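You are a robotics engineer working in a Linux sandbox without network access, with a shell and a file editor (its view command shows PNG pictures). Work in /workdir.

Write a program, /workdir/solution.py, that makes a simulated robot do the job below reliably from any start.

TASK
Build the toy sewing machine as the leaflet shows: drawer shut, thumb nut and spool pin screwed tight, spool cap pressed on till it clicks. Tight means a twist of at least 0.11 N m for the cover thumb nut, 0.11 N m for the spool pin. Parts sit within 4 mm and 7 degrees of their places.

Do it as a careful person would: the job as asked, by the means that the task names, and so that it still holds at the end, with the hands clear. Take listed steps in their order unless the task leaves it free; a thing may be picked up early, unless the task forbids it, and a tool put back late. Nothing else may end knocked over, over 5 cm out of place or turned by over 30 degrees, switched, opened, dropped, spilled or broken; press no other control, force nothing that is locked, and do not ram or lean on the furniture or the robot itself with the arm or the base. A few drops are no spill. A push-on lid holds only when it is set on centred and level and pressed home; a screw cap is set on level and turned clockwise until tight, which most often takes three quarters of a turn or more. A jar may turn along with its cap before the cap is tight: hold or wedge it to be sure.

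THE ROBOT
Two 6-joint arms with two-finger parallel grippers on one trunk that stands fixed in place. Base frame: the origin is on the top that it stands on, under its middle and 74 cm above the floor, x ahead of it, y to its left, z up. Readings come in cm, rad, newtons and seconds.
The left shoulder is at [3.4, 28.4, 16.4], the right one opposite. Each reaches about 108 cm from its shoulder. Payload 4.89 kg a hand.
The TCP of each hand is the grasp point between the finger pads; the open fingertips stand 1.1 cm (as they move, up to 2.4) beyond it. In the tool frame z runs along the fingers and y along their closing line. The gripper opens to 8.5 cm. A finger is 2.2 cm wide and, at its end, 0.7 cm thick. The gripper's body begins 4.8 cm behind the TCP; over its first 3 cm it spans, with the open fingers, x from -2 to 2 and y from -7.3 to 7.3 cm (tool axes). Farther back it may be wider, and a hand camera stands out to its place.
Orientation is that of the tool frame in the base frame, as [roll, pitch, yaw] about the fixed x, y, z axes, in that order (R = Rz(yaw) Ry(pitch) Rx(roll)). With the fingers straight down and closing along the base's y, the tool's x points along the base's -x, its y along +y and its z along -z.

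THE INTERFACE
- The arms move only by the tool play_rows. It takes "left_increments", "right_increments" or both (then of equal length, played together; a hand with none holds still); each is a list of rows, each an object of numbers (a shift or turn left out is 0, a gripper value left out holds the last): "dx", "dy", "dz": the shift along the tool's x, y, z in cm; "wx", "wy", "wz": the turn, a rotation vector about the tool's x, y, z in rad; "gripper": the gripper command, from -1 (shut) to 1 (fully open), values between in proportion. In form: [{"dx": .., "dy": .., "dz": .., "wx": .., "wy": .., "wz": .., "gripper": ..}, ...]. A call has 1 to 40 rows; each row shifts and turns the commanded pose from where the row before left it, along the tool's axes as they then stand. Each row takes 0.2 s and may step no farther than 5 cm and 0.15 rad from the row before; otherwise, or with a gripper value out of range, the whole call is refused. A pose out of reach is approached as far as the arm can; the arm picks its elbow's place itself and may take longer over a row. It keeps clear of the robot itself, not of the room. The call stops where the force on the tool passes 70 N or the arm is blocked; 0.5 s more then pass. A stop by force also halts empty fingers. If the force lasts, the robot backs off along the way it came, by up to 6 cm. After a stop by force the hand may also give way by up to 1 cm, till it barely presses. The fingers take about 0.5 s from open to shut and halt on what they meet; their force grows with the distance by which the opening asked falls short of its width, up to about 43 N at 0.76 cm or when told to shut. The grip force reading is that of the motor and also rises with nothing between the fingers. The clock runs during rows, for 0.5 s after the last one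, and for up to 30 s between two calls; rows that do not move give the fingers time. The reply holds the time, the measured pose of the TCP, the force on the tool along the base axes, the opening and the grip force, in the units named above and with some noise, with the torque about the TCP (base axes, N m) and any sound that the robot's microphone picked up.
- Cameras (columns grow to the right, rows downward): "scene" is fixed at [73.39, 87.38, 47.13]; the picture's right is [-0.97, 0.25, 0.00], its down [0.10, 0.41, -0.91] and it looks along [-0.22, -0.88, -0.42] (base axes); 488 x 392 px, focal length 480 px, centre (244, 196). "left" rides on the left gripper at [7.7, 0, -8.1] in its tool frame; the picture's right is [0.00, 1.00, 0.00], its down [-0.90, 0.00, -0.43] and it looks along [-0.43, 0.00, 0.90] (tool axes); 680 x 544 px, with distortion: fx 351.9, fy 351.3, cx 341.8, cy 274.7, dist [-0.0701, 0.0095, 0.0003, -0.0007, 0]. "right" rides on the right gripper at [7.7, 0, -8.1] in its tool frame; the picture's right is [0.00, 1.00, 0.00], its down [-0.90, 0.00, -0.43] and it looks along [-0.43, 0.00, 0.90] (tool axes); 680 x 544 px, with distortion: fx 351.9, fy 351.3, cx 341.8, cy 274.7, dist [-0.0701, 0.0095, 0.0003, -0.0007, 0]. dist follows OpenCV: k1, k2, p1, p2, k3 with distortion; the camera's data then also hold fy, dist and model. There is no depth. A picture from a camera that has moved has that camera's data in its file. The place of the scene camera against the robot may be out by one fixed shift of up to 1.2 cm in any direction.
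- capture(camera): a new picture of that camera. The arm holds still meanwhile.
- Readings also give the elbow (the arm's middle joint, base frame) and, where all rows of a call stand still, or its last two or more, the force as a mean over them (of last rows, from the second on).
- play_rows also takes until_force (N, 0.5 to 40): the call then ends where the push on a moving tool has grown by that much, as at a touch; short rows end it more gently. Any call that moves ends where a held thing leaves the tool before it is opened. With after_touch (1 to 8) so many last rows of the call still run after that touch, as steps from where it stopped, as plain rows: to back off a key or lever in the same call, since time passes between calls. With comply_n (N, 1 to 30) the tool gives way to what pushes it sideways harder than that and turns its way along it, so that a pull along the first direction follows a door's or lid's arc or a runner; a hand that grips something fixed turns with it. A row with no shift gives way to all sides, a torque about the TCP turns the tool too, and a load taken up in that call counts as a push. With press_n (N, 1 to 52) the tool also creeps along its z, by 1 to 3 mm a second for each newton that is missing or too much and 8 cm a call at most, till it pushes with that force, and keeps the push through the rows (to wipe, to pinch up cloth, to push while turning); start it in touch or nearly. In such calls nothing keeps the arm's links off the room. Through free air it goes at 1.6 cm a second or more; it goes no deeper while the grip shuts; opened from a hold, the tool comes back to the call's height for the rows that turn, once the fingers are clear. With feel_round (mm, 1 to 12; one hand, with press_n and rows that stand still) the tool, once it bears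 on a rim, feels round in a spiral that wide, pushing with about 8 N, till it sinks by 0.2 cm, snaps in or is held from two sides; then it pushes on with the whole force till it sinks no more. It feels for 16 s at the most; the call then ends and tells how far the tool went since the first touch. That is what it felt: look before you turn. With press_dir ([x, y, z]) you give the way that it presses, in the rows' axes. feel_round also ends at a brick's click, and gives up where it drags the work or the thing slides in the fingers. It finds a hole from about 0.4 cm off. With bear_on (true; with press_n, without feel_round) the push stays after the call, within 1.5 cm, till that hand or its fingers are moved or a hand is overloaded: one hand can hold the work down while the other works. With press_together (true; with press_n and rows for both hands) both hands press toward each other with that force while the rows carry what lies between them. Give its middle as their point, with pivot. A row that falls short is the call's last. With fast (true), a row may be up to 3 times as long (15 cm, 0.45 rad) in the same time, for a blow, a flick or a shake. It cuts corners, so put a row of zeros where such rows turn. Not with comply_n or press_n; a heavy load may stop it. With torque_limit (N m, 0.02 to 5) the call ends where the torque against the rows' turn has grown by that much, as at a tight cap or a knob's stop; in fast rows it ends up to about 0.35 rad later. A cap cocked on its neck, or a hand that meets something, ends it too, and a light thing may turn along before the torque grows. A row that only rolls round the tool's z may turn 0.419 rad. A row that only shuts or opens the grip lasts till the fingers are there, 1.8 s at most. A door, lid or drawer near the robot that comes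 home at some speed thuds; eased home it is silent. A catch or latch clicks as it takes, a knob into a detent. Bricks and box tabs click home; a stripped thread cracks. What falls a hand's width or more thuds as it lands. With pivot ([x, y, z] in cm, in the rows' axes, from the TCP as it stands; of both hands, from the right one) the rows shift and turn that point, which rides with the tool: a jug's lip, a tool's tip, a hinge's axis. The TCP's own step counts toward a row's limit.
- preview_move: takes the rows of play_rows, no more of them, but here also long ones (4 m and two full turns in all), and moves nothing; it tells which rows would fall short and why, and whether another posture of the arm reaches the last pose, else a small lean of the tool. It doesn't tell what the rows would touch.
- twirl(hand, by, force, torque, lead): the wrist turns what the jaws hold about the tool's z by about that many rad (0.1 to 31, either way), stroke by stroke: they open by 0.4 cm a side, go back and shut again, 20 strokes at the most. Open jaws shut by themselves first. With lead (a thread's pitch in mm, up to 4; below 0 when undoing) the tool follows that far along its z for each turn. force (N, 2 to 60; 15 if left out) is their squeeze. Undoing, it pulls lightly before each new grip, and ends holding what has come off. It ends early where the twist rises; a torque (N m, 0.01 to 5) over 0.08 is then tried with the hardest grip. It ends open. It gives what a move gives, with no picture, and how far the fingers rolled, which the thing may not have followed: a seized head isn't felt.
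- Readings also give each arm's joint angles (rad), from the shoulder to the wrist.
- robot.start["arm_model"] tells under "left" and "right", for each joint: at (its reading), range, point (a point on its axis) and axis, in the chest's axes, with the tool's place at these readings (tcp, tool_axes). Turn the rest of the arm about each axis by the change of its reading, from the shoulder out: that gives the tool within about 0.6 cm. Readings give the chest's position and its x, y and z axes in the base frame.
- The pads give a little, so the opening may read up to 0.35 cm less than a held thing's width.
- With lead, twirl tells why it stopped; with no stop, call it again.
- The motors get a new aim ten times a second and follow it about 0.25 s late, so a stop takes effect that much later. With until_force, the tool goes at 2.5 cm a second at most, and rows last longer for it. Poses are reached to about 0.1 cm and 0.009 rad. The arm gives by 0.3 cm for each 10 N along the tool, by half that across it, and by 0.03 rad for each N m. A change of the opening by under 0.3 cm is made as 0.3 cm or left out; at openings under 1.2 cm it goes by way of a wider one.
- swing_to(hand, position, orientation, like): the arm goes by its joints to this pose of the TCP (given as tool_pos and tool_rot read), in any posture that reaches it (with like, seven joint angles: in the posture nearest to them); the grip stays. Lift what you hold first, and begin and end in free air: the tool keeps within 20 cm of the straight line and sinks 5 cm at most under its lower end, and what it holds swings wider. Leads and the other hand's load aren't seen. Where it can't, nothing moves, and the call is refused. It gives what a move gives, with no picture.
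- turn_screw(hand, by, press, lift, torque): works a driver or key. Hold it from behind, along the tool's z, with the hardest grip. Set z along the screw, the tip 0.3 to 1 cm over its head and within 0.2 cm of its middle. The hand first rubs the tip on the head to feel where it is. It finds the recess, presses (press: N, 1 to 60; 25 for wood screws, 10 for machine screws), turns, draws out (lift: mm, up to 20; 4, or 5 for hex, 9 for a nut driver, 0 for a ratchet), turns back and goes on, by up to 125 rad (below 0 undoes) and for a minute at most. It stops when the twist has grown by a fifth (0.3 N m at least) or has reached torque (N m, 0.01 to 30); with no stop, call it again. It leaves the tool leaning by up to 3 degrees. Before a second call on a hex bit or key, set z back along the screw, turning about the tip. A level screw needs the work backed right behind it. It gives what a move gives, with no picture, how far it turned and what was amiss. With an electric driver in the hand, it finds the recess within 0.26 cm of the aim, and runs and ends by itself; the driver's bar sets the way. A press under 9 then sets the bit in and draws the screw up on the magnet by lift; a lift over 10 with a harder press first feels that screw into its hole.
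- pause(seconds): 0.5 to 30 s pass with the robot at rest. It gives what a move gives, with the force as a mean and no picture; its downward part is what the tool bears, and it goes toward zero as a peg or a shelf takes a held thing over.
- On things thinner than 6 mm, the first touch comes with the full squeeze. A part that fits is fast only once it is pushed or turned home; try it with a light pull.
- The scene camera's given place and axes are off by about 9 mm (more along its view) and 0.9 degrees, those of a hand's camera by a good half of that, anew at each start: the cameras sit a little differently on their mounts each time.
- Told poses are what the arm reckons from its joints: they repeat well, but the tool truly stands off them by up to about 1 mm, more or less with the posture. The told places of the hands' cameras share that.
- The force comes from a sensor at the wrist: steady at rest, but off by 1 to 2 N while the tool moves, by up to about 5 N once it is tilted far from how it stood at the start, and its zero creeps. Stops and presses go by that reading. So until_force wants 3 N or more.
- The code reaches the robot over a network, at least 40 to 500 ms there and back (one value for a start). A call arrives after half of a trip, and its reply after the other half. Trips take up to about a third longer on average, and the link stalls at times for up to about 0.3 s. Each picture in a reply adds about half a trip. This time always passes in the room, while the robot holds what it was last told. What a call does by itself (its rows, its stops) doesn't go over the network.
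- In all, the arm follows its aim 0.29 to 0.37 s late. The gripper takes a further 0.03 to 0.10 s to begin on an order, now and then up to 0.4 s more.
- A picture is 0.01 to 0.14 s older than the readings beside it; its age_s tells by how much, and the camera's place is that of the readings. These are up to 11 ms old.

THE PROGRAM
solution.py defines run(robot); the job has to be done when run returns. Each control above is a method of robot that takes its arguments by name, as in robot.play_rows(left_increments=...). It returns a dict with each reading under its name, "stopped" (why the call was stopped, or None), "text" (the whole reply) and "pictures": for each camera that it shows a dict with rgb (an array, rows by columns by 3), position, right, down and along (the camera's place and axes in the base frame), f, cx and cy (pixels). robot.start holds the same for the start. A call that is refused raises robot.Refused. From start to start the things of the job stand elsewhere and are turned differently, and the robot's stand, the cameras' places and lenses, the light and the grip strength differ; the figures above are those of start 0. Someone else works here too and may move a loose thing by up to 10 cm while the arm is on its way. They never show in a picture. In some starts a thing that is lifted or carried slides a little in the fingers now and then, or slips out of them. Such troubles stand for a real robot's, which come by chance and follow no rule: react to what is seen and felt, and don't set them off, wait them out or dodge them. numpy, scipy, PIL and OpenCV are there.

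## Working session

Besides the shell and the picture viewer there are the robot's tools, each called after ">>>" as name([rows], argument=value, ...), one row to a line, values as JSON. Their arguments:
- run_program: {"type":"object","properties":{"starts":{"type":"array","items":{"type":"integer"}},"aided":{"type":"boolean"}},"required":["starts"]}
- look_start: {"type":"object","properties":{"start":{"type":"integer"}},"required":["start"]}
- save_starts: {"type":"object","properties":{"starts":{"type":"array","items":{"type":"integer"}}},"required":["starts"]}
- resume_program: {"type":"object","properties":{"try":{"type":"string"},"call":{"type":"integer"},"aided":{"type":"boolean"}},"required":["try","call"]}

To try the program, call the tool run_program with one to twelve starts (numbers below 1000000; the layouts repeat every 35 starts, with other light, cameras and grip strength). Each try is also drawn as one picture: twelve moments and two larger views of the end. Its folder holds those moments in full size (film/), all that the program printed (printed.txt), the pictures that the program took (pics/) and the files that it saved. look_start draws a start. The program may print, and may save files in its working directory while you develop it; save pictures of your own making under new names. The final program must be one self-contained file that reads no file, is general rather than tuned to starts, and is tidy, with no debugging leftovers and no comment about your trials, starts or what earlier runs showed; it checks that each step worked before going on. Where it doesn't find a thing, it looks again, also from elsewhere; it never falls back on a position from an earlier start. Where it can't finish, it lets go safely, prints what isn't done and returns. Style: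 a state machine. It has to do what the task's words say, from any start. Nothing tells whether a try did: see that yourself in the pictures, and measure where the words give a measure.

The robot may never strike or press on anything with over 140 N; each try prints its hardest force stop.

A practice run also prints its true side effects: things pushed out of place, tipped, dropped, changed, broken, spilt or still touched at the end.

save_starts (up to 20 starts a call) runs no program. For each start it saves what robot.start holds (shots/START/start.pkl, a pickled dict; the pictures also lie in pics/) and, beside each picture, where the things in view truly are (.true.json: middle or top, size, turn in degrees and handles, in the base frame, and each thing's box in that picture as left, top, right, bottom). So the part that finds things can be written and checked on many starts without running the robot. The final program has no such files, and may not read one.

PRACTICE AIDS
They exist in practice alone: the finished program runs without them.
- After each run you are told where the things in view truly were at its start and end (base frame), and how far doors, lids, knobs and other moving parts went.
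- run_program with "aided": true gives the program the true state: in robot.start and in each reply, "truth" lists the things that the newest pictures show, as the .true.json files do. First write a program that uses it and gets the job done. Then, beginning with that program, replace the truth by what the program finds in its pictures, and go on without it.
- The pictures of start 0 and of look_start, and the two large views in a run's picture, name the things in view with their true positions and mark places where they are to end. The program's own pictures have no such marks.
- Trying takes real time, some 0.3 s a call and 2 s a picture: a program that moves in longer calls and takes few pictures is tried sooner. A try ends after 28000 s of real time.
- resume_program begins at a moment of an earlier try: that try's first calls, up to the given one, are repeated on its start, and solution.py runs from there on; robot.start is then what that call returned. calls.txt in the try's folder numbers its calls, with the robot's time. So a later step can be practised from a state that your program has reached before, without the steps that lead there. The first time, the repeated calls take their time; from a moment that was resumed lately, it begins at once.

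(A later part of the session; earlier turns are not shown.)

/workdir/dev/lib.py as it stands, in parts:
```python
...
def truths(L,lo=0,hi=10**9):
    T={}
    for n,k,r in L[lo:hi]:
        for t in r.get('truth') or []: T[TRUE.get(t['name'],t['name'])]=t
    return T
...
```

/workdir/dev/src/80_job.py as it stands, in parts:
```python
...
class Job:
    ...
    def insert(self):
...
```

>>> resume_program(try="029_start14", call=569, aided=true)

```text
start 14: the program ran to its end; ended at 1945 s after 68 calls; force stops 0; side effects: none; picture: runs/030_start14/film.png
truly, at the start (base frame, cm): toy drawer middle [56.4, -32.8, 2.0], turned -95.0 degrees; toy bobbin middle [56.9, 41.8, 1.6], turned -146.0 degrees; toy needle plate middle [59.5, -15.0, 2.2], turned 90.0 degrees; toy thimble middle [51.1, 18.9, 2.1], turned -89.0 degrees; toy pincushion middle [46.6, 26.0, 2.5], turned -73.0 degrees; toy pillar middle [63.3, 26.1, 4.9], turned -18.0 degrees; tension knob middle [57.4, 36.5, 4.0], turned 90.0 degrees; toy arm middle [38.5, -20.6, 4.6], turned 90.0 degrees; handwheel shaft middle [52.0, -19.9, 4.1], turned 90.0 degrees; top cover middle [45.4, -20.4, 1.7], turned -88.0 degrees; needle bar middle [39.0, 32.4, 6.0], turned 90.0 degrees; presser bar middle [39.0, 37.6, 6.7], turned 90.0 degrees; toy spool middle [42.8, 40.8, 3.2], turned 110.0 degrees; cover thumb nut middle [47.3, 36.0, 1.7], turned -170.0 degrees; spool pin middle [64.9, 9.9, 1.3], turned -12.0 degrees; spool cap middle [59.9, 2.0, 1.7], turned -169.0 degrees
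truly, at the end (base frame, cm): toy drawer middle [48.6, 6.3, 2.6], turned 101.0 degrees; toy bobbin middle [46.3, -1.8, 3.6], turned 54.0 degrees; toy needle plate middle [46.3, -1.8, 4.9], turned -79.0 degrees; toy thimble middle [49.0, 6.4, 5.5], turned -36.0 degrees; toy pincushion middle [40.8, 4.8, 5.9], turned -135.0 degrees; toy pillar middle [43.7, 12.0, 8.3], turned 101.0 degrees; tension knob middle [45.7, 12.4, 8.2], turned 100.0 degrees; toy arm middle [45.0, 5.0, 12.9], turned 100.0 degrees; handwheel shaft middle [45.0, 9.2, 13.2], turned 100.0 degrees; top cover middle [44.5, 7.6, 14.7], turned 101.0 degrees; needle bar middle [39.0, 32.4, 6.0], turned 90.0 degrees; presser bar middle [39.0, 37.6, 6.7], turned 90.0 degrees; toy spool middle [42.8, 40.8, 3.2], turned 110.0 degrees; cover thumb nut middle [44.0, 4.4, 16.1], turned 89.0 degrees; spool pin middle [42.8, 10.8, 19.1], turned -119.0 degrees; spool cap middle [58.1, -5.1, 1.7], turned 170.0 degrees
spool pin [(-0.05, -110.0, 99.0), (-0.05, -110.0, 99.0), (-0.05, -111.0, 99.0), (-0.03, -111.0, 99.0), (-0.06, -111.0, 99.0), (-0.05, -111.0, 99.0), (-0.06, -112.0, 99.0), (-0.07, -112.0, 99.0), (-0.03, -112.0, 99.0), (-0.06, -113.0, 99.0), (-0.08, -113.0, 99.0), (-0.08, -114.0, 99.0), (-0.06, -114.0, 99.0), (-0.1, -114.0, 99.0), (-0.06, -114.0, 99.0), (-0.11, -115.0, 99.0), (-0.11, -115.0, 99.0), (-0.08, -116.0, 99.0), (-0.08, -116.0, 99.0), (-0.04, -117.0, 99.0), (-0.04, -117.0, 99.0), (-0.1, -117.0, 99.0), (-0.09, -117.0, 99.0), (-0.13, -118.0, 99.0), (-0.12, -118.0, 99.0), (-0.12, -119.0, 99.0), (-0.01, -119.0, 99.0), (-0.13, -119.0, 99.0), (-0.16, -120.0, 99.0), (-0.01, -120.0, 99.0)]
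cover thumb nut [(-0.06, 92.0, 101.0), (-0.16, 92.0, 101.0), (-0.17, 92.0, 101.0), (-0.1, 92.0, 101.0), (-0.18, 92.0, 101.0), (-0.2, 92.0, 101.0), (-0.23, 92.0, 101.0), (-0.24, 92.0, 101.0), (-0.27, 92.0, 101.0), (-0.31, 92.0, 101.0), (-0.32, 92.0, 101.0), (-0.25, 92.0, 101.0), (-0.29, 92.0, 101.0), (-0.34, 92.0, 101.0), (-0.27, 91.0, 101.0), (-0.26, 91.0, 101.0), (-0.37, 91.0, 101.0), (-0.31, 91.0, 101.0), (-0.39, 91.0, 101.0), (-0.32, 91.0, 101.0), (-0.39, 91.0, 101.0), (-0.44, 90.0, 101.0), (-0.46, 90.0, 101.0), (-0.34, 90.0, 100.0), (-0.45, 90.0, 100.0), (-0.46, 90.0, 100.0), (-0.46, 89.0, 100.0), (-0.5, 89.0, 100.0), (-0.46, 89.0, 100.0), (-0.49, 89.0, 100.0)]
calls 69 cpu 2
```

```bash
cd /workdir; cat > tmp/t57.py <<'EOF'
import sys;sys.path.insert(0,'dev')
from lib import *
L=pickle.load(open('runs/'+sys.argv[1]+'/log.pkl','rb'));h=sys.argv[2];part=sys.argv[3]
for i in eval(sys.argv[4]):
    n,k,r=L[i]
    if n=='capture': continue
    T=truths(L,i,i+1)
    print(i,n[:5],r['time'],r[h+'_tool_pos'],round(np.degrees(r[h+'_tool_rot'][2]),1),r[h+'_wrist_force'],r[h+'_moment'],r[h+'_finger_gap'],[T[p]['yaw'] for p in (part,'arm','plate') if p in T],(r.get('stopped') or '')[-50:])
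print(L[3][2]['text'][:1500] if len(sys.argv)>5 else '')
EOF
grep "plan" runs/029_start14/notes.txt | tail -7 | cut -c1-50; python3 tmp/t57.py 030_start14 right pin "[*range(0,33,2),31,32,33,34]" x | grep -v "^truth"; python3 tmp/t57.py 029_start14 right pin "range(562,571)"
```

```text
[497 136s] plan left False 7.347 0.794 2.460 4.460
[521 140s] plan left False 5.563 1.174 2.460 4.460
[545 142s] plan left True 1.141 0.728 2.460 4.460 
[581 150s] plan left True 1.579 0.983 1.400 3.400 
[614 157s] plan left True 1.572 0.983 1.400 3.400 
[648 165s] plan left True 0.730 0.431 3.000 5.000 
[680 173s] plan right True 1.962 1.241 1.800 3.800
0 start 1825.2 [32.93, -55.09, 45.88] 145.7 [0.6, 1.1, -0.1] [-0.16, 0.08, -0.02] 0.0 [-109.0, 99.0, -80.0] he twist at the wrist rose to the torque asked for
2 play_ 1828.5 [32.93, -55.09, 45.88] 145.7 [0.4, 0.9, -0.1] [-0.13, 0.06, -0.01] 0.0 [-110.0, 99.0, -80.0] 
4 play_ 1831.7 [32.93, -55.09, 45.88] 145.7 [0.6, 0.6, -0.4] [-0.09, 0.08, -0.01] 0.0 [-111.0, 99.0, -80.0] 
6 play_ 1834.9 [32.93, -55.09, 45.88] 145.7 [0.7, 1.1, -0.1] [-0.16, 0.09, -0.01] 0.0 [-111.0, 99.0, -80.0] 
8 play_ 1838.2 [32.93, -55.09, 45.87] 145.7 [0.5, 1.1, -0.4] [-0.16, 0.07, -0.01] 0.0 [-112.0, 99.0, -80.0] 
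10 play_ 1841.4 [32.93, -55.09, 45.88] 145.7 [0.6, 1.3, -0.3] [-0.19, 0.07, -0.02] 0.0 [-112.0, 99.0, -80.0] 
12 play_ 1844.7 [32.93, -55.09, 45.88] 145.7 [0.3, 0.9, -0.5] [-0.12, 0.04, -0.01] 0.0 [-113.0, 99.0, -80.0] 
14 play_ 1847.9 [32.93, -55.09, 45.88] 145.7 [0.3, 0.8, -0.3] [-0.12, 0.05, -0.02] 0.0 [-114.0, 99.0, -80.0] 
16 play_ 1851.2 [32.93, -55.09, 45.87] 145.7 [0.8, 1.3, -0.1] [-0.18, 0.11, -0.02] 0.0 [-114.0, 99.0, -80.0] 
18 play_ 1854.4 [32.93, -55.09, 45.87] 145.7 [0.6, 1.0, -0.4] [-0.14, 0.08, -0.01] 0.0 [-115.0, 99.0, -80.0] 
20 play_ 1857.7 [32.93, -55.09, 45.87] 145.7 [0.6, 1.1, 0.0] [-0.16, 0.08, -0.02] 0.0 [-116.0, 99.0, -80.0] 
22 play_ 1860.9 [32.93, -55.09, 45.87] 145.7 [0.4, 1.1, -0.2] [-0.15, 0.05, -0.02] 0.0 [-117.0, 99.0, -80.0] 
24 play_ 1864.2 [32.93, -55.09, 45.87] 145.7 [0.8, 1.1, -0.3] [-0.16, 0.11, -0.02] 0.0 [-117.0, 99.0, -80.0] 
26 play_ 1867.4 [32.93, -55.09, 45.88] 145.7 [0.6, 0.9, -0.2] [-0.13, 0.08, -0.02] 0.0 [-118.0, 99.0, -80.0] 
28 play_ 1870.6 [32.93, -55.09, 45.88] 145.7 [0.5, 0.8, -0.5] [-0.12, 0.07, -0.02] 0.0 [-119.0, 99.0, -80.0] 
30 play_ 1873.9 [32.93, -55.08, 45.88] 145.7 [0.4, 1.3, -0.3] [-0.19, 0.06, -0.01] 0.0 [-120.0, 99.0, -80.0] 
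32 play_ 1877.1 [32.93, -55.09, 45.88] 145.7 [0.7, 1.0, -0.2] [-0.15, 0.1, -0.02] 0.0 [-120.0, 99.0, -80.0] 
31 play_ 1875.5 [32.93, -55.09, 45.88] 145.7 [0.4, 1.0, -0.5] [-0.14, 0.05, -0.02] 0.0 [-120.0, 99.0, -80.0] 
32 play_ 1877.1 [32.93, -55.09, 45.88] 145.7 [0.7, 1.0, -0.2] [-0.15, 0.1, -0.02] 0.0 [-120.0, 99.0, -80.0] 
33 play_ 1880.7 [32.93, -55.09, 45.88] 145.7 [0.6, 1.0, -0.3] [-0.15, 0.08, -0.02] 0.0 [-120.0, 99.0, -80.0] 
34 play_ 1886.3 [32.93, -55.09, 45.87] 145.7 [0.5, 0.9, -0.5] [-0.13, 0.06, -0.02] 0.0 [-120.0, 99.0, -80.0] 
time: 1830.1
left_tool_pos: [42.66, 10.98, 18.46]
left_tool_rot: [3.128, -0.003, 2.346]
left_wrist_force: [-0.9, -0.8, 1.1]
left_mean force: [-0.7, -1.03, 0.68]
left_moment: [0.13, -0.07, 0.04]
left_finger_gap: 2.49
left_grasp_force: 43.0
left_joint angles: [0.428, 0.012, 0.0, 1.986, 2.0, 1.587, -0.368]
left_elbow: [6.2, 41.19, 58.91]
right_tool_pos: [32.93, -55.09, 45.88]
right_tool_rot: [-3.14, -0.003, 2.543]
right_wrist_force: [0.5, 0.9, -0.3]
right_mean force: [0.54, 1.1, -0.24]
right_moment: [-0.13, 0.07, -0.01]
right_finger_gap: 0.0
right_grasp_force: 33.6
right_joint angles: [-0.913, -0.464, 0.0, 1.623, 1.155, 1.573, -0.316]
right_elbow: [-5.09, -26.49, 54.41]
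left joints allow a turn about the tool's z of: [2.618, -3.316]
chest position: [0.02, -0.01, 16.39]
chest axes: [[1.0, 0.0, 0.0], [0.0, 1.0, 0.0], [0.0, 0.0, 1.0]]
562 play_ 1644.0 [52.25, 2.48, 25.28] -157.4 [-0.2, 0.7, -0.4] [-0.05, -0.02, 0.01] 0.0 [-75.0, 99.0, -81.0] es on the row's line, as far along as the tool got
563 play_ 1648.0 [32.93, -55.08, 45.88] 145.7 [0.5, 1.0, -0.2] [-0.15, 0.06, -0.01] 0.0 [-75.0, 99.0, -81.0] 
564 play_ 1649.6 [32.92, -55.06, 45.86] 145.7 [0.3, 0.8, -0.1] [-0.12, 0.04, -0.01] 0.0 [-75.0, 99.0, -81.0] 
565 play_ 1651.0 [32.92, -55.07, 45.87] 145.7 [0.5, 0.9, -0.1] [-0.13, 0.06, -0.01] 0.0 [-75.0, 99.0, -81.0] 
566 twirl 1715.9 [32.92, -55.07, 45.87] 145.7 [0.5, 1.1, -0.2] [-0.15, 0.06, -0.01] 0.0 [-4.0, 99.0, -81.0] 
567 twirl 1778.4 [32.92, -55.07, 45.86] 145.7 [0.6, 1.2, -0.2] [-0.16, 0.08, -0.02] 0.0 [175.0, 99.0, -80.0] 
568 twirl 1813.2 [32.92, -55.07, 45.87] 145.7 [0.8, 1.3, -0.4] [-0.2, 0.11, -0.02] 0.0 [-103.0, 99.0, -80.0] he twist at the wrist rose to the torque asked for
569 twirl 1825.2 [32.92, -55.07, 45.87] 145.7 [0.6, 1.1, -0.1] [-0.16, 0.08, -0.02] 0.0 [-109.0, 99.0, -80.0] he twist at the wrist rose to the torque asked for
570 play_ 1826.7 [32.92, -55.07, 45.86] 145.7 [0.6, 1.1, -0.4] [-0.16, 0.08, -0.02] 0.0 [-109.0, 99.0, -80.0] 
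```

```bash
cd /workdir && cat tmp/res.py && cat tmp/t57.py && python3 tmp/t57.py 030_start14 left pin "range(0,35)"; python3 tmp/t57.py 029_start14 left pin "range(562,571)"; ls runs | tail -20
```

```text
def run(robot):
    import base64
    job = Job(robot); K = _pickle.loads(base64.b64decode(b'gASVCRUAAAAAAAB9lCiMBXN0YXRllIwHcmVsZWFzZZSMBHBhcnSUjANwaW6UjAVwb3Nlc5R9lCiMA21hdJSMFm51bXB5Ll9jb3JlLm11bHRpYXJyYXmUjAxfcmVjb25zdHJ1Y3SUk5SMBW51bXB5lIwHbmRhcnJheZSTlEsAhZRDAWKUh5RSlChLAUsESwSGlGgLjAVkdHlwZZSTlIwCZjiUiYiHlFKUKEsDjAE8lE5OTkr/////Sv////9LAHSUYolDgPfDwIT//+8/SgygQ+IzRj/gItYf0+/VPonZj2I2gEhA8llUteEzRr9LbBuE///vPz+yH+lf3Qm/PKaL1u8iFECAHC4OtxPWvrTl8MHl3Ak/ut9W////7z8oNdxeqFtwvwAAAAAAAAAAAAAAAAAAAAAAAAAAAAAAAAAAAAAAAPA/lHSUYowEYmFzZZRoCmgNSwCFlGgPh5RSlChLAUsESwSGlGgXiUOAHcRn2PKf7z8tcXbDKovDv4Cj+uyzKm6+rZcOcftjRkB04Pq7KovDP1naVszyn+8/xYpnu1n0K78J+knGumIUQJeOWRIcGgE/j6cnfiegKz9TL8rz///vPylL0lL1FfA/AAAAAAAAAAAAAAAAAAAAAAAAAAAAAAAAAAAAAAAA8D+UdJRijAdob2xkZXJzlGgKaA1LAIWUaA+HlFKUKEsBSwRLBIaUaBeJQ4D3w8CE///vP0oMoEPiM0Y/4CLWH9Pv1T6J2Y9iNoBIQPJZVLXhM0a/S2wbhP//7z8/sh/pX90Jvzymi9bvIhRAgBwuDrcT1r605fDB5dwJP7rfVv///+8/KDXcXqhbcL8AAAAAAAAAAAAAAAAAAAAAAAAAAAAAAAAAAAAAAADwP5R0lGKMB2xlYWZsZXSUaApoDUsAhZRoD4eUUpQoSwFLBEsEhpRoF4lDgEzSOBofiOs/nveHOJ42vb9wOEtticrfv8sCMQz7vTxAusRHSUNMuT/ZKSyJfMrvP6oqZyUKOK2/Z/QealY38T+V0LX/CADgP3e0cV1EPuk+3KM+tnW26z9AIGbGarLfPwAAAAAAAAAAAAAAAAAAAAAAAAAAAAAAAAAAAAAAAPA/lHSUYowHY2x1dHRlcpRoCmgNSwCFlGgPh5RSlChLAUsESwSGlGgXiUOAAAAAAAAA8D8AAAAAAAAAAAAAAAAAAAAAAAAAAAAAAAAAAAAAAAAAAAAAAAAAAPA/AAAAAAAAAAAAAAAAAAAAAAAAAAAAAAAAAAAAAAAAAAAAAAAAAADwPwAAAAAAAAAAAAAAAAAAAAAAAAAAAAAAAAAAAAAAAAAAAAAAAAAA8D+UdJRijAVjb3ZlcpRoCmgNSwCFlGgPh5RSlChLAUsESwSGlGgXiUOAzNxSQaOI7z8eus9/n7rFvzp0K50VmIU/HEtPwr47RkDdSizbicLFPxbH7DMqhe8/2hUS1F8bnr9gauBo7GweQCf6CvnWGHa/SpbCbPWAnz/0eDu/APzvP5oJ+wd54CtAAAAAAAAAAAAAAAAAAAAAAAAAAAAAAAAAAAAAAAAA8D+UdJRijANhcm2UaApoDUsAhZRoD4eUUpQoSwFLBEsEhpRoF4lDgMI2vgB2jO8/XmJF6/lrxb8sfQgZTuNAv4NGtqrSbkZA03UGkHdnxT+WCqXwxIbvP5MJ09DXQ6O/7cdAEqWmFEC6B0FOeN97P4VHHyf98qI/XLj6oTL67z9QT12ObKgmQAAAAAAAAAAAAAAAAAAAAAAAAAAAAAAAAAAAAAAAAPA/lHSUYowFcGxhdGWUaApoDUsAhZRoD4eUUpQoSwFLBEsEhpRoF4lDgAkIFNkzoO+/lSyvJGmDwz/KYAZxCR9rP6PS3nby7EZAoey3s4eDw7+GiBR8PaDvvyiJACdjs0y/kMfk36+o/b+4tF142rVpP1nmk5Wvc1a/fsXPs/P/7z+EEu1lEZYRQAAAAAAAAAAAAAAAAAAAAAAAAAAAAAAAAAAAAAAAAPA/lHSUYowGcGlsbGFylGgKaA1LAIWUaA+HlFKUKEsBSwRLBIaUaBeJQ4Dgb3aKpZ7vPyZyg4C4rMO/qIofB9D+Q7/PCipph9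xFQF8zRCOwrMM/S6VhEaSe7z/370iNEI5Xv6ybR2mkBChAObT5zLj/Sj8wH83uAL1VP3f1NXH9/+8/Xa1FSZSiEUAAAAAAAAAAAAAAAAAAAAAAAAAAAAAAAAAAAAAAAADwP5R0lGKMBXNoYWZ0lGgKaA1LAIWUaA+HlFKUKEsBSwRLBIaUaBeJQ4BmA34DpYvvP3g5U6ycIH+/UEBdOpF5xb9br23UCgBGQBrc4+fhfsU/2RCVJXhOoT8SRJDX6IbvP9Z++eG6jy1Axi++g1rBXb9I6pUAFfvvvzGKkRTRtqE/klkI4D3RKkAAAAAAAAAAAAAAAAAAAAAAAAAAAAAAAAAAAAAAAADwP5R0lGKMBmRyYXdlcpRoCmgNSwCFlGgPh5RSlChLAUsESwSGlGgXiUOArbRRc+ZOw7+DeqDDz8Vbvz+g6gZAou8/E4T8eAZCSUBdxCT/QqLvPw4x6tAlekG/S3BPl+BOwz87D+teTtgZQAGGOYH7yzE/B1RQsPz/7z++BGOY6MVcP9ivvrvb/Pk/AAAAAAAAAAAAAAAAAAAAAAAAAAAAAAAAAAAAAAAA8D+UdJRijAtwcmVzc2VyIGJhcpRoCmgNSwCFlGgPh5RSlChLAUsESwSGlGgXiUOAS/7RO9f/779Kg2OyymNsP8PockQpO3U/WqROAVWEQ0Dsy5fafsVsv9alDQOe/++/F4/VztVxgr/sQZoqQs9CQCBrGwEuGnU/cIC0tUl7gr/at+TFjv/vPxr8liZM3CVAAAAAAAAAAAAAAAAAAAAAAAAAAAAAAAAAAAAAAAAA8D+UdJRijAd0aGltYmxllGgKaA1LAIWUaA+HlFKUKEsBSwRLBIaUaBeJQ4AmOWM8LwalP7Ag7toW+e+/7ZxljEKYQj8OuVi0XHJIQCHMcHsW+e8/7Uj72B4GpT8rXeT34MFLvx+vc4Mx/RhAdBWJv2r4Sj9GeJ/dB7hDP0bu8Oj+/+8/TdJMHE7xEUAAAAAAAAAAAAAAAAAAAAAAAAAAAAAAAAAAAAAAAADwP5R0lGKMCm5lZWRsZSBiYXKUaApoDUsAhZRoD4eUUpQoSwFLBEsEhpRoF4lDgMnNfJAd/+8/Zxcsw4PIWD+LpyinU++Nv17DXRikg0NAliYk/YbpVL9oAOtu7P7vPyLvFLdRjJA/b4gz63M2QECsDyXNIvuNP5AaH5z4hpC/Y3iREw7+7z9svJq79egiQAAAAAAAAAAAAAAAAAAAAAAAAAAAAAAAAAAAAAAAAPA/lHSUYowDbnV0lGgKaA1LAIWUaA+HlFKUKEsBSwRLBIaUaBeJQ4AYqo5r+vfgP+ZCQ4hoIeu/N89jKhYdQr+R5fVEcP9FQOCXyWAmHus/U4kaHhr24D/d/d6iKgSfv8d1n0UaZxFA3rTDYrSYmj+f8o2rRu+PP7f3B3M9/O8/a3m8PmSILkAAAAAAAAAAAAAAAAAAAAAAAAAAAAAAAAAAAAAAAADwP5R0lGKMA2NhcJRoCmgNSwCFlGgPh5RSlChLAUsESwSGlGgXiUOAqaEpsHW93j+Dw24wzBDsP6WdLwT0c4K/plUMrP4JTUBIjjbgFRHsv5BC5P7Kvd4/l1YULbj6Gz9uVe8/dh8UwHaWRvBOHHI/xGFOBm8UgD+NdMrbqv/vPzL8vTcgm/A/AAAAAAAAAAAAAAAAAAAAAAAAAAAAAAAAAAAAAAAA8D+UdJRiaARoCmgNSwCFlGgPh5RSlChLAUsESwSGlGgXiUOAHsA6/sbd7T++LP8kgPrWv+a3++yzKm6+R5ZOnjhwRUD1hDccgPrWP+Py1fLG3e0/gIpnu1n0K7/EGGM5mb0lQPzSSJhXFhQ/FXt9Z4EWKj9PL8rz///vP7vKj+Ys0C5AAAAAAAAAAAAAAAAAAAAAAAAAAAAAAAAAAAAAAAAA8D+UdJRijApwaW5jdXNoaW9ulGgKaA1LAIWUaA+HlFKUKEsBSwRLBIaUaBeJQ4BhlRMdi73nP6vHDT7vdOW/fkZK0SXPDL9qMQvOJVFEQJHY+TDvdOU/S2SJ/4q95z8oqvo6tXI2P3oM3HhYphNAb86MNbvCKL+mnKY5kBEzvz/Zsd///+8/w5IX4m/UEUAAAAAAAAAAAAAAAAAAAAAAAAAAAAAAAAAAAAAAAADwP5R0lGKMBXNwb29slGgKaA1LAIWUaA+HlFKUKEsBSwRLBIaUaBeJQ4BjmaisAQfXv3Dq5SJl2u2/3eG2EJGAjr9xi4nk/WpFQIWEJlQv2e2/RVM0ylH+1j9ZthiCsFqeP07ZJj0GZkRAv3dsK6bWlr/8u1JbriWZP+rnibR9+++/enNjs10OFkAAAAAAAAAAAAAAAAAAAAAAAAAAAAAAAAAAAAAAAADwP5R0lGKMBmJvYmJpbp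RoCmgNSwCFlGgPh5RSlChLAUsESwSGlGgXiUOAl+97JQKa7D92rrHlqrPcP/SR2ETwiSm/54WZsSTvRkBmLSDiqrPcP3UVmDACmuy/5A6MknR7EL8TwNuRnIH9v4REjva/hSq/nHeC8nlZAL/maL/0///vvzQ0pXTu6xBAAAAAAAAAAAAAAAAAAAAAAAAAAAAAAAAAAAAAAAAA8D+UdJRijARrbm9ilGgKaA1LAIWUaA+HlFKUKEsBSwRLBIaUaBeJQ4Cdel0aoLPDP/DwFOe9+26/HdRv91Ge7z+howX4PexGQPWt4zxWnu+/ux593mPBZT+lvM4J+LPDP5T3tDBoqihAez1fnOlDar+KAOaa6f/vv9hcHPbxQ2u/mfWtT1tKIEAAAAAAAAAAAAAAAAAAAAAAAAAAAAAAAAAAAAAAAADwP5R0lGJ1aDFdlChoCIwGc2NhbGFylJOUaBSMAmY4lImIh5RSlChLA2gYTk5OSv////9K/////0sAdJRiQwj249WjQ/Q6QJSGlFKUaKlorEMIWUjmDu51SsCUhpRSlIaUaKlorEMIu+s+a//0OkCUhpRSlGipaKxDCH/SghfudUjAlIaUUpSGlGipaKxDCIDzpzK79TpAlIaUUpRoqWisQwikXB8g7nVGwJSGlFKUhpRoqWisQwjqMJ6SQ/Q+QJSGlFKUaKlorEMI4CSb8kt2SsCUhpRSlIaUaKlorEMIrzgHWv/0PkCUhpRSlGipaKxDCAWvN/tLdkjAlIaUUpSGlGipaKxDCHRAcCG79T5AlIaUUpRoqWisQwgrOdQDTHZGwJSGlFKUhpRoqWisQwjRwmekf3pBQJSGlFKUaKlorEMIi4vs3ql2SMCUhpRSlIaUaKlorEMItEYciN16QUCUhpRSlGipaKxDCLEVieepdkbAlIaUUpSGlGipaKxDCJbK0Gs7e0FAlIaUUpRoqWisQwjWnyXwqXZEwJSGlFKUhpRoqWisQwgtbYB/3XpDQJSGlFKUaKlorEMIN/I9ywd3RsCUhpRSlIaUaKlorEMIEPE0Yzt7Q0CUhpRSlGipaKxDCF182tMHd0TAlIaUUpSGlGWMBWxvYWRzlH2UjAZtb3VudHOUfZQojARsZWZ0lGgKaA1LAIWUaA+HlFKUKEsBSwaFlGgXiUMw+W+aS+79179bkgPQgebfP4R1OnNjtO6/SkKNm03SXD8/cVz95JtpP3NvPnM2p0c/lHSUYowFcmlnaHSUaApoDUsAhZRoD4eUUpQoSwFLBoWUaBeJQzBiH7Ms0HGgvyWpe5bvfLS/5bC8UETk1b+WXDWsU8A6P5GPdU7fbnI/eQcfLtTkY7+UdJRidYwFZ3JleXOUfZQoaP9oCmgNSwCFlGgPh5RSlChLAUsDhZRoFIwCZjSUiYiHlFKUKEsDaBhOTk5K/////0r/////SwB0lGKJQwxsE4U/LrSBPwoRbj+UdJRiagYBAABoCmgNSwCFlGgPh5RSlChLAUsDhZRqFQEAAIlDDC3+hj/sk4E/nehpP5R0lGJ1jAZzZWF0ZWSUXZQoaJloW2hGaItoaWhNaKBoP2hUaDhod2WMCGZhc3RlbmVklI+UKGh3aASQjARtb3JllH2UKIwJbGVhZmxldF95lGipaKxDCEhf/zZVW8s/lIaUUpSMDWxlYWZsZXRfbW92ZXOUSwCMBWFzaWRllImMCXRvX3Jldmlld5RdlChooGhbZXWMBHBsYW6UfZQojARoYW5klGj/jARncmlwlH2UKIwEdG9vbJRoCmgNSwCFlGgPh5RSlChLAUsESwSGlGgXiUOAAAAAAAAAAAAAAAAAAADwPwAAAAAAAAAAAAAAAAAAAAAAAAAAAADwPwAAAAAAAAAAAAAAAAAAAAAAAAAAAAAAAAAAAAAAAAAAAAAAAAAAAAAAAAAAAADwv7LNWTKHQQhAAAAAAAAAAAAAAAAAAAAAAAAAAAAAAAAAAAAAAAAA8D+UdJRijAV3aWR0aJRHQAOuFHrhR66MBGNvc3SUaKlorEMIIje1aapN5z+UhpRSlIwFYXhpYWyUiHWMB29wZW5pbmeUaKlorEMI16NwPQrXEUCUhpRSlIwFc3RhcnSUaApoDUsAhZRoD4eUUpQoSwFLBEsEhpRoF4lDgOMhUKkvc7I/mCC+G6zq77+qBAXfaTNkP9CPSmaLAUpAP7VLgLLq7z9C00f3K3OyP/1fgvnQWie/ffZjzBwNOkDAwTZAZNDju42qnoLlQGQ/0hsul/n/7z9cjgTA1vXwPwAAAAAAAAAAAAAAAAAAAAAAAAAAAAAAAAAAAAAAAPA/lHSUYowDZW5klGgKaA1LAIWUaA+HlFKUKEsBSwRLBIaUaBeJQ4BsQQyxRuLtP4/yKb4O49a/gYx9xK4D+T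5iPryke3FFQDK9srkO49Y/dTAGo0bi7T8syh5N7Pstvz0tbh+UvyVAnb9v5co1Dz+oTlj0kx4tP7O2zPH//+8/tOPhSbbNLkAAAAAAAAAAAAAAAAAAAAAAAAAAAAAAAAAAAAAAAADwP5R0lGKMBHBhdGiUaApoDUsAhZRoD4eUUpQoSwFLA4WUaBeJQxgkQjBSawQOPxlG38eN/UG/OAeuKjMzA0CUdJRijAVmaW5hbJSIjAVzaG9ydJRHP+ZmZmZmZmZqOgEAAGipaKxDCEuuDfy4QfI/lIaUUpR1dS4=')); _restore(job, K)
    rig, room, hand = job.rig, job.room, job.plan.hand
    def yaw(n): return [t['yaw'] for t in rig.reading['truth'] if t['name'] == n]
    def test(name):
        rig.grip(hand, 0); m0 = rig.reading[hand + '_moment'][2]; out = []
        for k in range(30):
            rig.follow(hand, [rig.aims[hand] @ pose(axes=rot(0.006 * EZ))], still=3)
            m = m0 - rig.reading[hand + '_moment'][2]
            out.append((round(m, 2), *yaw(name), *yaw('toy arm')))
            if m > 0.17: break
        print(name, out)
        rig.grip(hand, 3.6)
        room.slide(hand, backed(rig.tool(hand), 9), 0.8)
    test('spool pin')
    nut = job.bodies['nut']
    tools = pose(nut.centre + (finger_tip(2.44) - 0.45) * EZ, SPINS[:, :3, :3] @ DOWN)
    ok = np.minimum(room.hand_room(tools, 3.6, [job.bodies['pin']]), room.arm_room(hand, tools, [])[0])
    tool = tools[np.argmax(ok)]
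    room.go(hand, backed(tool, 3)); room.slide(hand, tool, 0.3, until_force=8)
    test('cover thumb nut')
import sys;sys.path.insert(0,'dev')
from lib import *
L=pickle.load(open('runs/'+sys.argv[1]+'/log.pkl','rb'));h=sys.argv[2];part=sys.argv[3]
for i in eval(sys.argv[4]):
    n,k,r=L[i]
    if n=='capture': continue
    T=truths(L,i,i+1)
    print(i,n[:5],r['time'],r[h+'_tool_pos'],round(np.degrees(r[h+'_tool_rot'][2]),1),r[h+'_wrist_force'],r[h+'_moment'],r[h+'_finger_gap'],[T[p]['yaw'] for p in (part,'arm','plate') if p in T],(r.get('stopped') or '')[-50:])
print(L[3][2]['text'][:1500] if len(sys.argv)>5 else '')
0 start 1825.2 [42.68, 10.97, 18.44] 135.2 [-0.5, -0.8, 0.9] [0.1, -0.08, -0.01] 3.76 [-109.0, 99.0, -80.0] he twist at the wrist rose to the torque asked for
1 play_ 1826.9 [42.66, 10.98, 18.46] 135.2 [-1.6, -0.5, 0.8] [0.12, -0.07, -0.01] 2.49 [-109.0, 99.0, -80.0] 
2 play_ 1828.5 [42.66, 10.98, 18.46] 134.8 [-0.6, -0.7, 0.6] [0.09, -0.06, 0.04] 2.49 [-110.0, 99.0, -80.0] 
3 play_ 1830.1 [42.66, 10.98, 18.46] 134.4 [-0.9, -0.8, 1.1] [0.13, -0.07, 0.04] 2.49 [-110.0, 99.0, -80.0] 
4 play_ 1831.7 [42.66, 10.98, 18.46] 134.0 [-0.6, -0.9, 0.8] [0.11, -0.05, 0.04] 2.49 [-111.0, 99.0, -80.0] 
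5 play_ 1833.3 [42.66, 10.98, 18.46] 134.0 [-0.7, -1.0, 0.7] [0.11, -0.05, 0.02] 2.49 [-111.0, 99.0, -80.0] 
6 play_ 1834.9 [42.66, 10.98, 18.46] 133.6 [-0.6, -1.0, 0.7] [0.11, -0.06, 0.05] 2.49 [-111.0, 99.0, -80.0] 
7 play_ 1836.5 [42.66, 10.98, 18.46] 133.1 [-0.7, -0.9, 0.8] [0.11, -0.07, 0.04] 2.49 [-111.0, 99.0, -80.0] 
8 play_ 1838.2 [42.66, 10.98, 18.46] 132.7 [-0.6, -1.0, 0.7] [0.11, -0.05, 0.05] 2.49 [-112.0, 99.0, -80.0] 
9 play_ 1839.8 [42.66, 10.98, 18.46] 132.3 [-0.7, -0.7, 0.8] [0.06, -0.07, 0.06] 2.49 [-112.0, 99.0, -80.0] 
10 play_ 1841.4 [42.66, 10.98, 18.46] 132.3 [-0.7, -1.0, 0.8] [0.12, -0.04, 0.02] 2.49 [-112.0, 99.0, -80.0] 
11 play_ 1843.1 [42.66, 10.98, 18.46] 131.9 [-0.7, -0.8, 0.7] [0.08, -0.08, 0.05] 2.49 [-113.0, 99.0, -80.0] 
12 play_ 1844.7 [42.66, 10.98, 18.46] 131.5 [-0.6, -0.8, 0.9] [0.09, -0.02, 0.07] 2.49 [-113.0, 99.0, -80.0] 
13 play_ 1846.3 [42.66, 10.99, 18.46] 131.1 [-0.7, -1.0, 0.5] [0.11, -0.14, 0.07] 2.49 [-114.0, 99.0, -80.0] 
14 play_ 1847.9 [42.66, 10.99, 18.45] 130.7 [-1.0, -0.6, 1.7] [0.15, -0.05, 0.05] 2.49 [-114.0, 99.0, -80.0] 
15 play_ 1849.5 [42.66, 10.99, 18.45] 130.4 [-0.3, -0.8, 0.4] [0.17, -0.07, 0.09] 2.49 [-114.0, 99.0, -80.0] 
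16 play_ 1851.2 [42.66, 10.99, 18.45] 130.3 [-0.6, -0.8, 0.5] [0.12, -0.14, 0.05] 2.49 [-114.0, 99.0, -80.0] 
17 play_ 1852.8 [42.66, 10.99, 18.45] 130.0 [0.0, -1.0, 0.6] [0.07, -0.17, 0.1] 2.49 [-115.0, 99.0, -80.0] 
18 play_ 1854.4 [42.66, 10.99, 18.45] 129.5 [0.2, -0.6, 0.3] [-0.11, 0.14, 0.1] 2.49 [-115.0, 99.0, -80.0] 
19 play_ 1856.0 [42.66, 10.99, 18.45] 129.1 [-0.4, -0.4, 0.7] [0.13, -0.07, 0.07] 2.49 [-116.0, 99.0, -80.0] 
20 play_ 1857.7 [42.66, 10.99, 18.45] 128.8 [0.0, -0.7, 0.4] [-0.1, 0.1, 0.07] 2.49 [-116.0, 99.0, -80.0] 
21 play_ 1859.3 [42.66, 10.99, 18.45] 128.4 [0.8, -1.1, 0.4] [0.19, -0.16, 0.03] 2.49 [-117.0, 99.0, -80.0] 
22 play_ 1860.9 [42.67, 10.99, 18.45] 128.0 [-0.3, -0.5, 0.4] [0.18, -0.25, 0.03] 2.49 [-117.0, 99.0, -80.0] 
23 play_ 1862.5 [42.67, 10.99, 18.45] 128.0 [-0.5, -0.2, 0.6] [-0.13, 0.15, 0.09] 2.49 [-117.0, 99.0, -80.0] 
24 play_ 1864.2 [42.67, 10.99, 18.45] 127.7 [-0.3, -0.1, 0.4] [-0.13, 0.08, 0.08] 2.49 [-117.0, 99.0, -80.0] 
25 play_ 1865.8 [42.67, 10.99, 18.45] 127.3 [0.0, -0.2, 0.4] [-0.01, 0.05, 0.12] 2.49 [-118.0, 99.0, -80.0] 
26 play_ 1867.4 [42.67, 10.98, 18.45] 127.0 [-0.1, -0.1, 0.6] [-0.12, 0.1, 0.11] 2.49 [-118.0, 99.0, -80.0] 
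27 play_ 1869.0 [42.67, 10.98, 18.45] 126.6 [0.3, -0.2, 0.3] [-0.02, 0.1, 0.11] 2.49 [-119.0, 99.0, -80.0] 
28 play_ 1870.6 [42.67, 10.99, 18.45] 126.2 [-0.4, -0.4, 0.3] [0.13, -0.18, 0.0] 2.49 [-119.0, 99.0, -80.0] 
29 play_ 1872.2 [42.67, 10.98, 18.44] 125.9 [0.1, -0.2, 0.4] [-0.12, 0.11, 0.12] 2.49 [-119.0, 99.0, -80.0] 
30 play_ 1873.9 [42.67, 10.98, 18.44] 125.4 [0.0, 0.0, 1.0] [-0.15, 0.16, 0.15] 2.49 [-120.0, 99.0, -80.0] 
31 play_ 1875.5 [42.67, 10.98, 18.44] 125.0 [-0.5, -0.8, 0.5] [0.08, -0.11, 0.0] 2.49 [-120.0, 99.0, -80.0] 
32 play_ 1877.1 [42.67, 10.98, 18.44] 125.0 [-0.3, -0.7, 0.5] [0.09, -0.05, -0.01] 3.63 [-120.0, 99.0, -80.0] 
33 play_ 1880.7 [42.58, 10.86, 27.5] 125.0 [-0.4, 0.0, 0.3] [-0.01, -0.08, -0.03] 3.63 [-120.0, 99.0, -80.0] 
34 play_ 1886.3 [44.0, 4.33, 20.87] -120.2 [0.2, -0.4, 0.7] [0.04, 0.02, 0.0] 3.63 [-120.0, 99.0, -80.0] 

562 play_ 1644.0 [42.88, 10.88, 19.14] 111.0 [-0.4, 0.3, 0.0] [0.07, 0.04, -0.02] 2.44 [-75.0, 99.0, -81.0] es on the row's line, as far along as the tool got
563 play_ 1648.0 [42.89, 10.88, 19.14] 111.0 [-0.6, 1.0, -0.2] [0.03, 0.04, -0.01] 2.44 [-75.0, 99.0, -81.0] 
564 play_ 1649.6 [42.89, 10.89, 19.13] 111.0 [-0.1, -0.2, 0.7] [0.01, -0.01, -0.01] 3.32 [-75.0, 99.0, -81.0] 
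565 play_ 1651.0 [42.89, 10.87, 19.13] 111.0 [-0.3, -0.4, 1.0] [0.05, -0.03, -0.01] 3.32 [-75.0, 99.0, -81.0] 
566 twirl 1715.9 [42.79, 10.93, 18.79] 1.2 [0.1, 0.0, 1.4] [0.0, 0.01, 0.0] 3.72 [-4.0, 99.0, -81.0] 
567 twirl 1778.4 [42.72, 10.94, 18.42] 0.8 [0.2, -0.7, 0.8] [0.08, 0.02, 0.0] 3.72 [175.0, 99.0, -80.0] 
568 twirl 1813.2 [42.68, 10.95, 18.42] 139.9 [0.5, -0.5, 0.3] [0.06, 0.06, 0.0] 3.67 [-103.0, 99.0, -80.0] he twist at the wrist rose to the torque asked for
569 twirl 1825.2 [42.68, 10.96, 18.43] 135.2 [-0.5, -0.8, 0.9] [0.1, -0.08, -0.01] 3.76 [-109.0, 99.0, -80.0] he twist at the wrist rose to the torque asked for
570 play_ 1826.7 [42.68, 10.96, 18.43] 135.2 [-0.5, -0.8, 0.7] [0.09, -0.07, -0.02] 3.76 [-109.0, 99.0, -80.0] 

026_start4
027_start10
027_start16
027_start4
027_start5
028_start11
028_start16
028_start18
028_start21
028_start22
028_start7
029_start11
029_start14
029_start15
029_start17
029_start20
029_start6
029_start7
029_start8
030_start14
```

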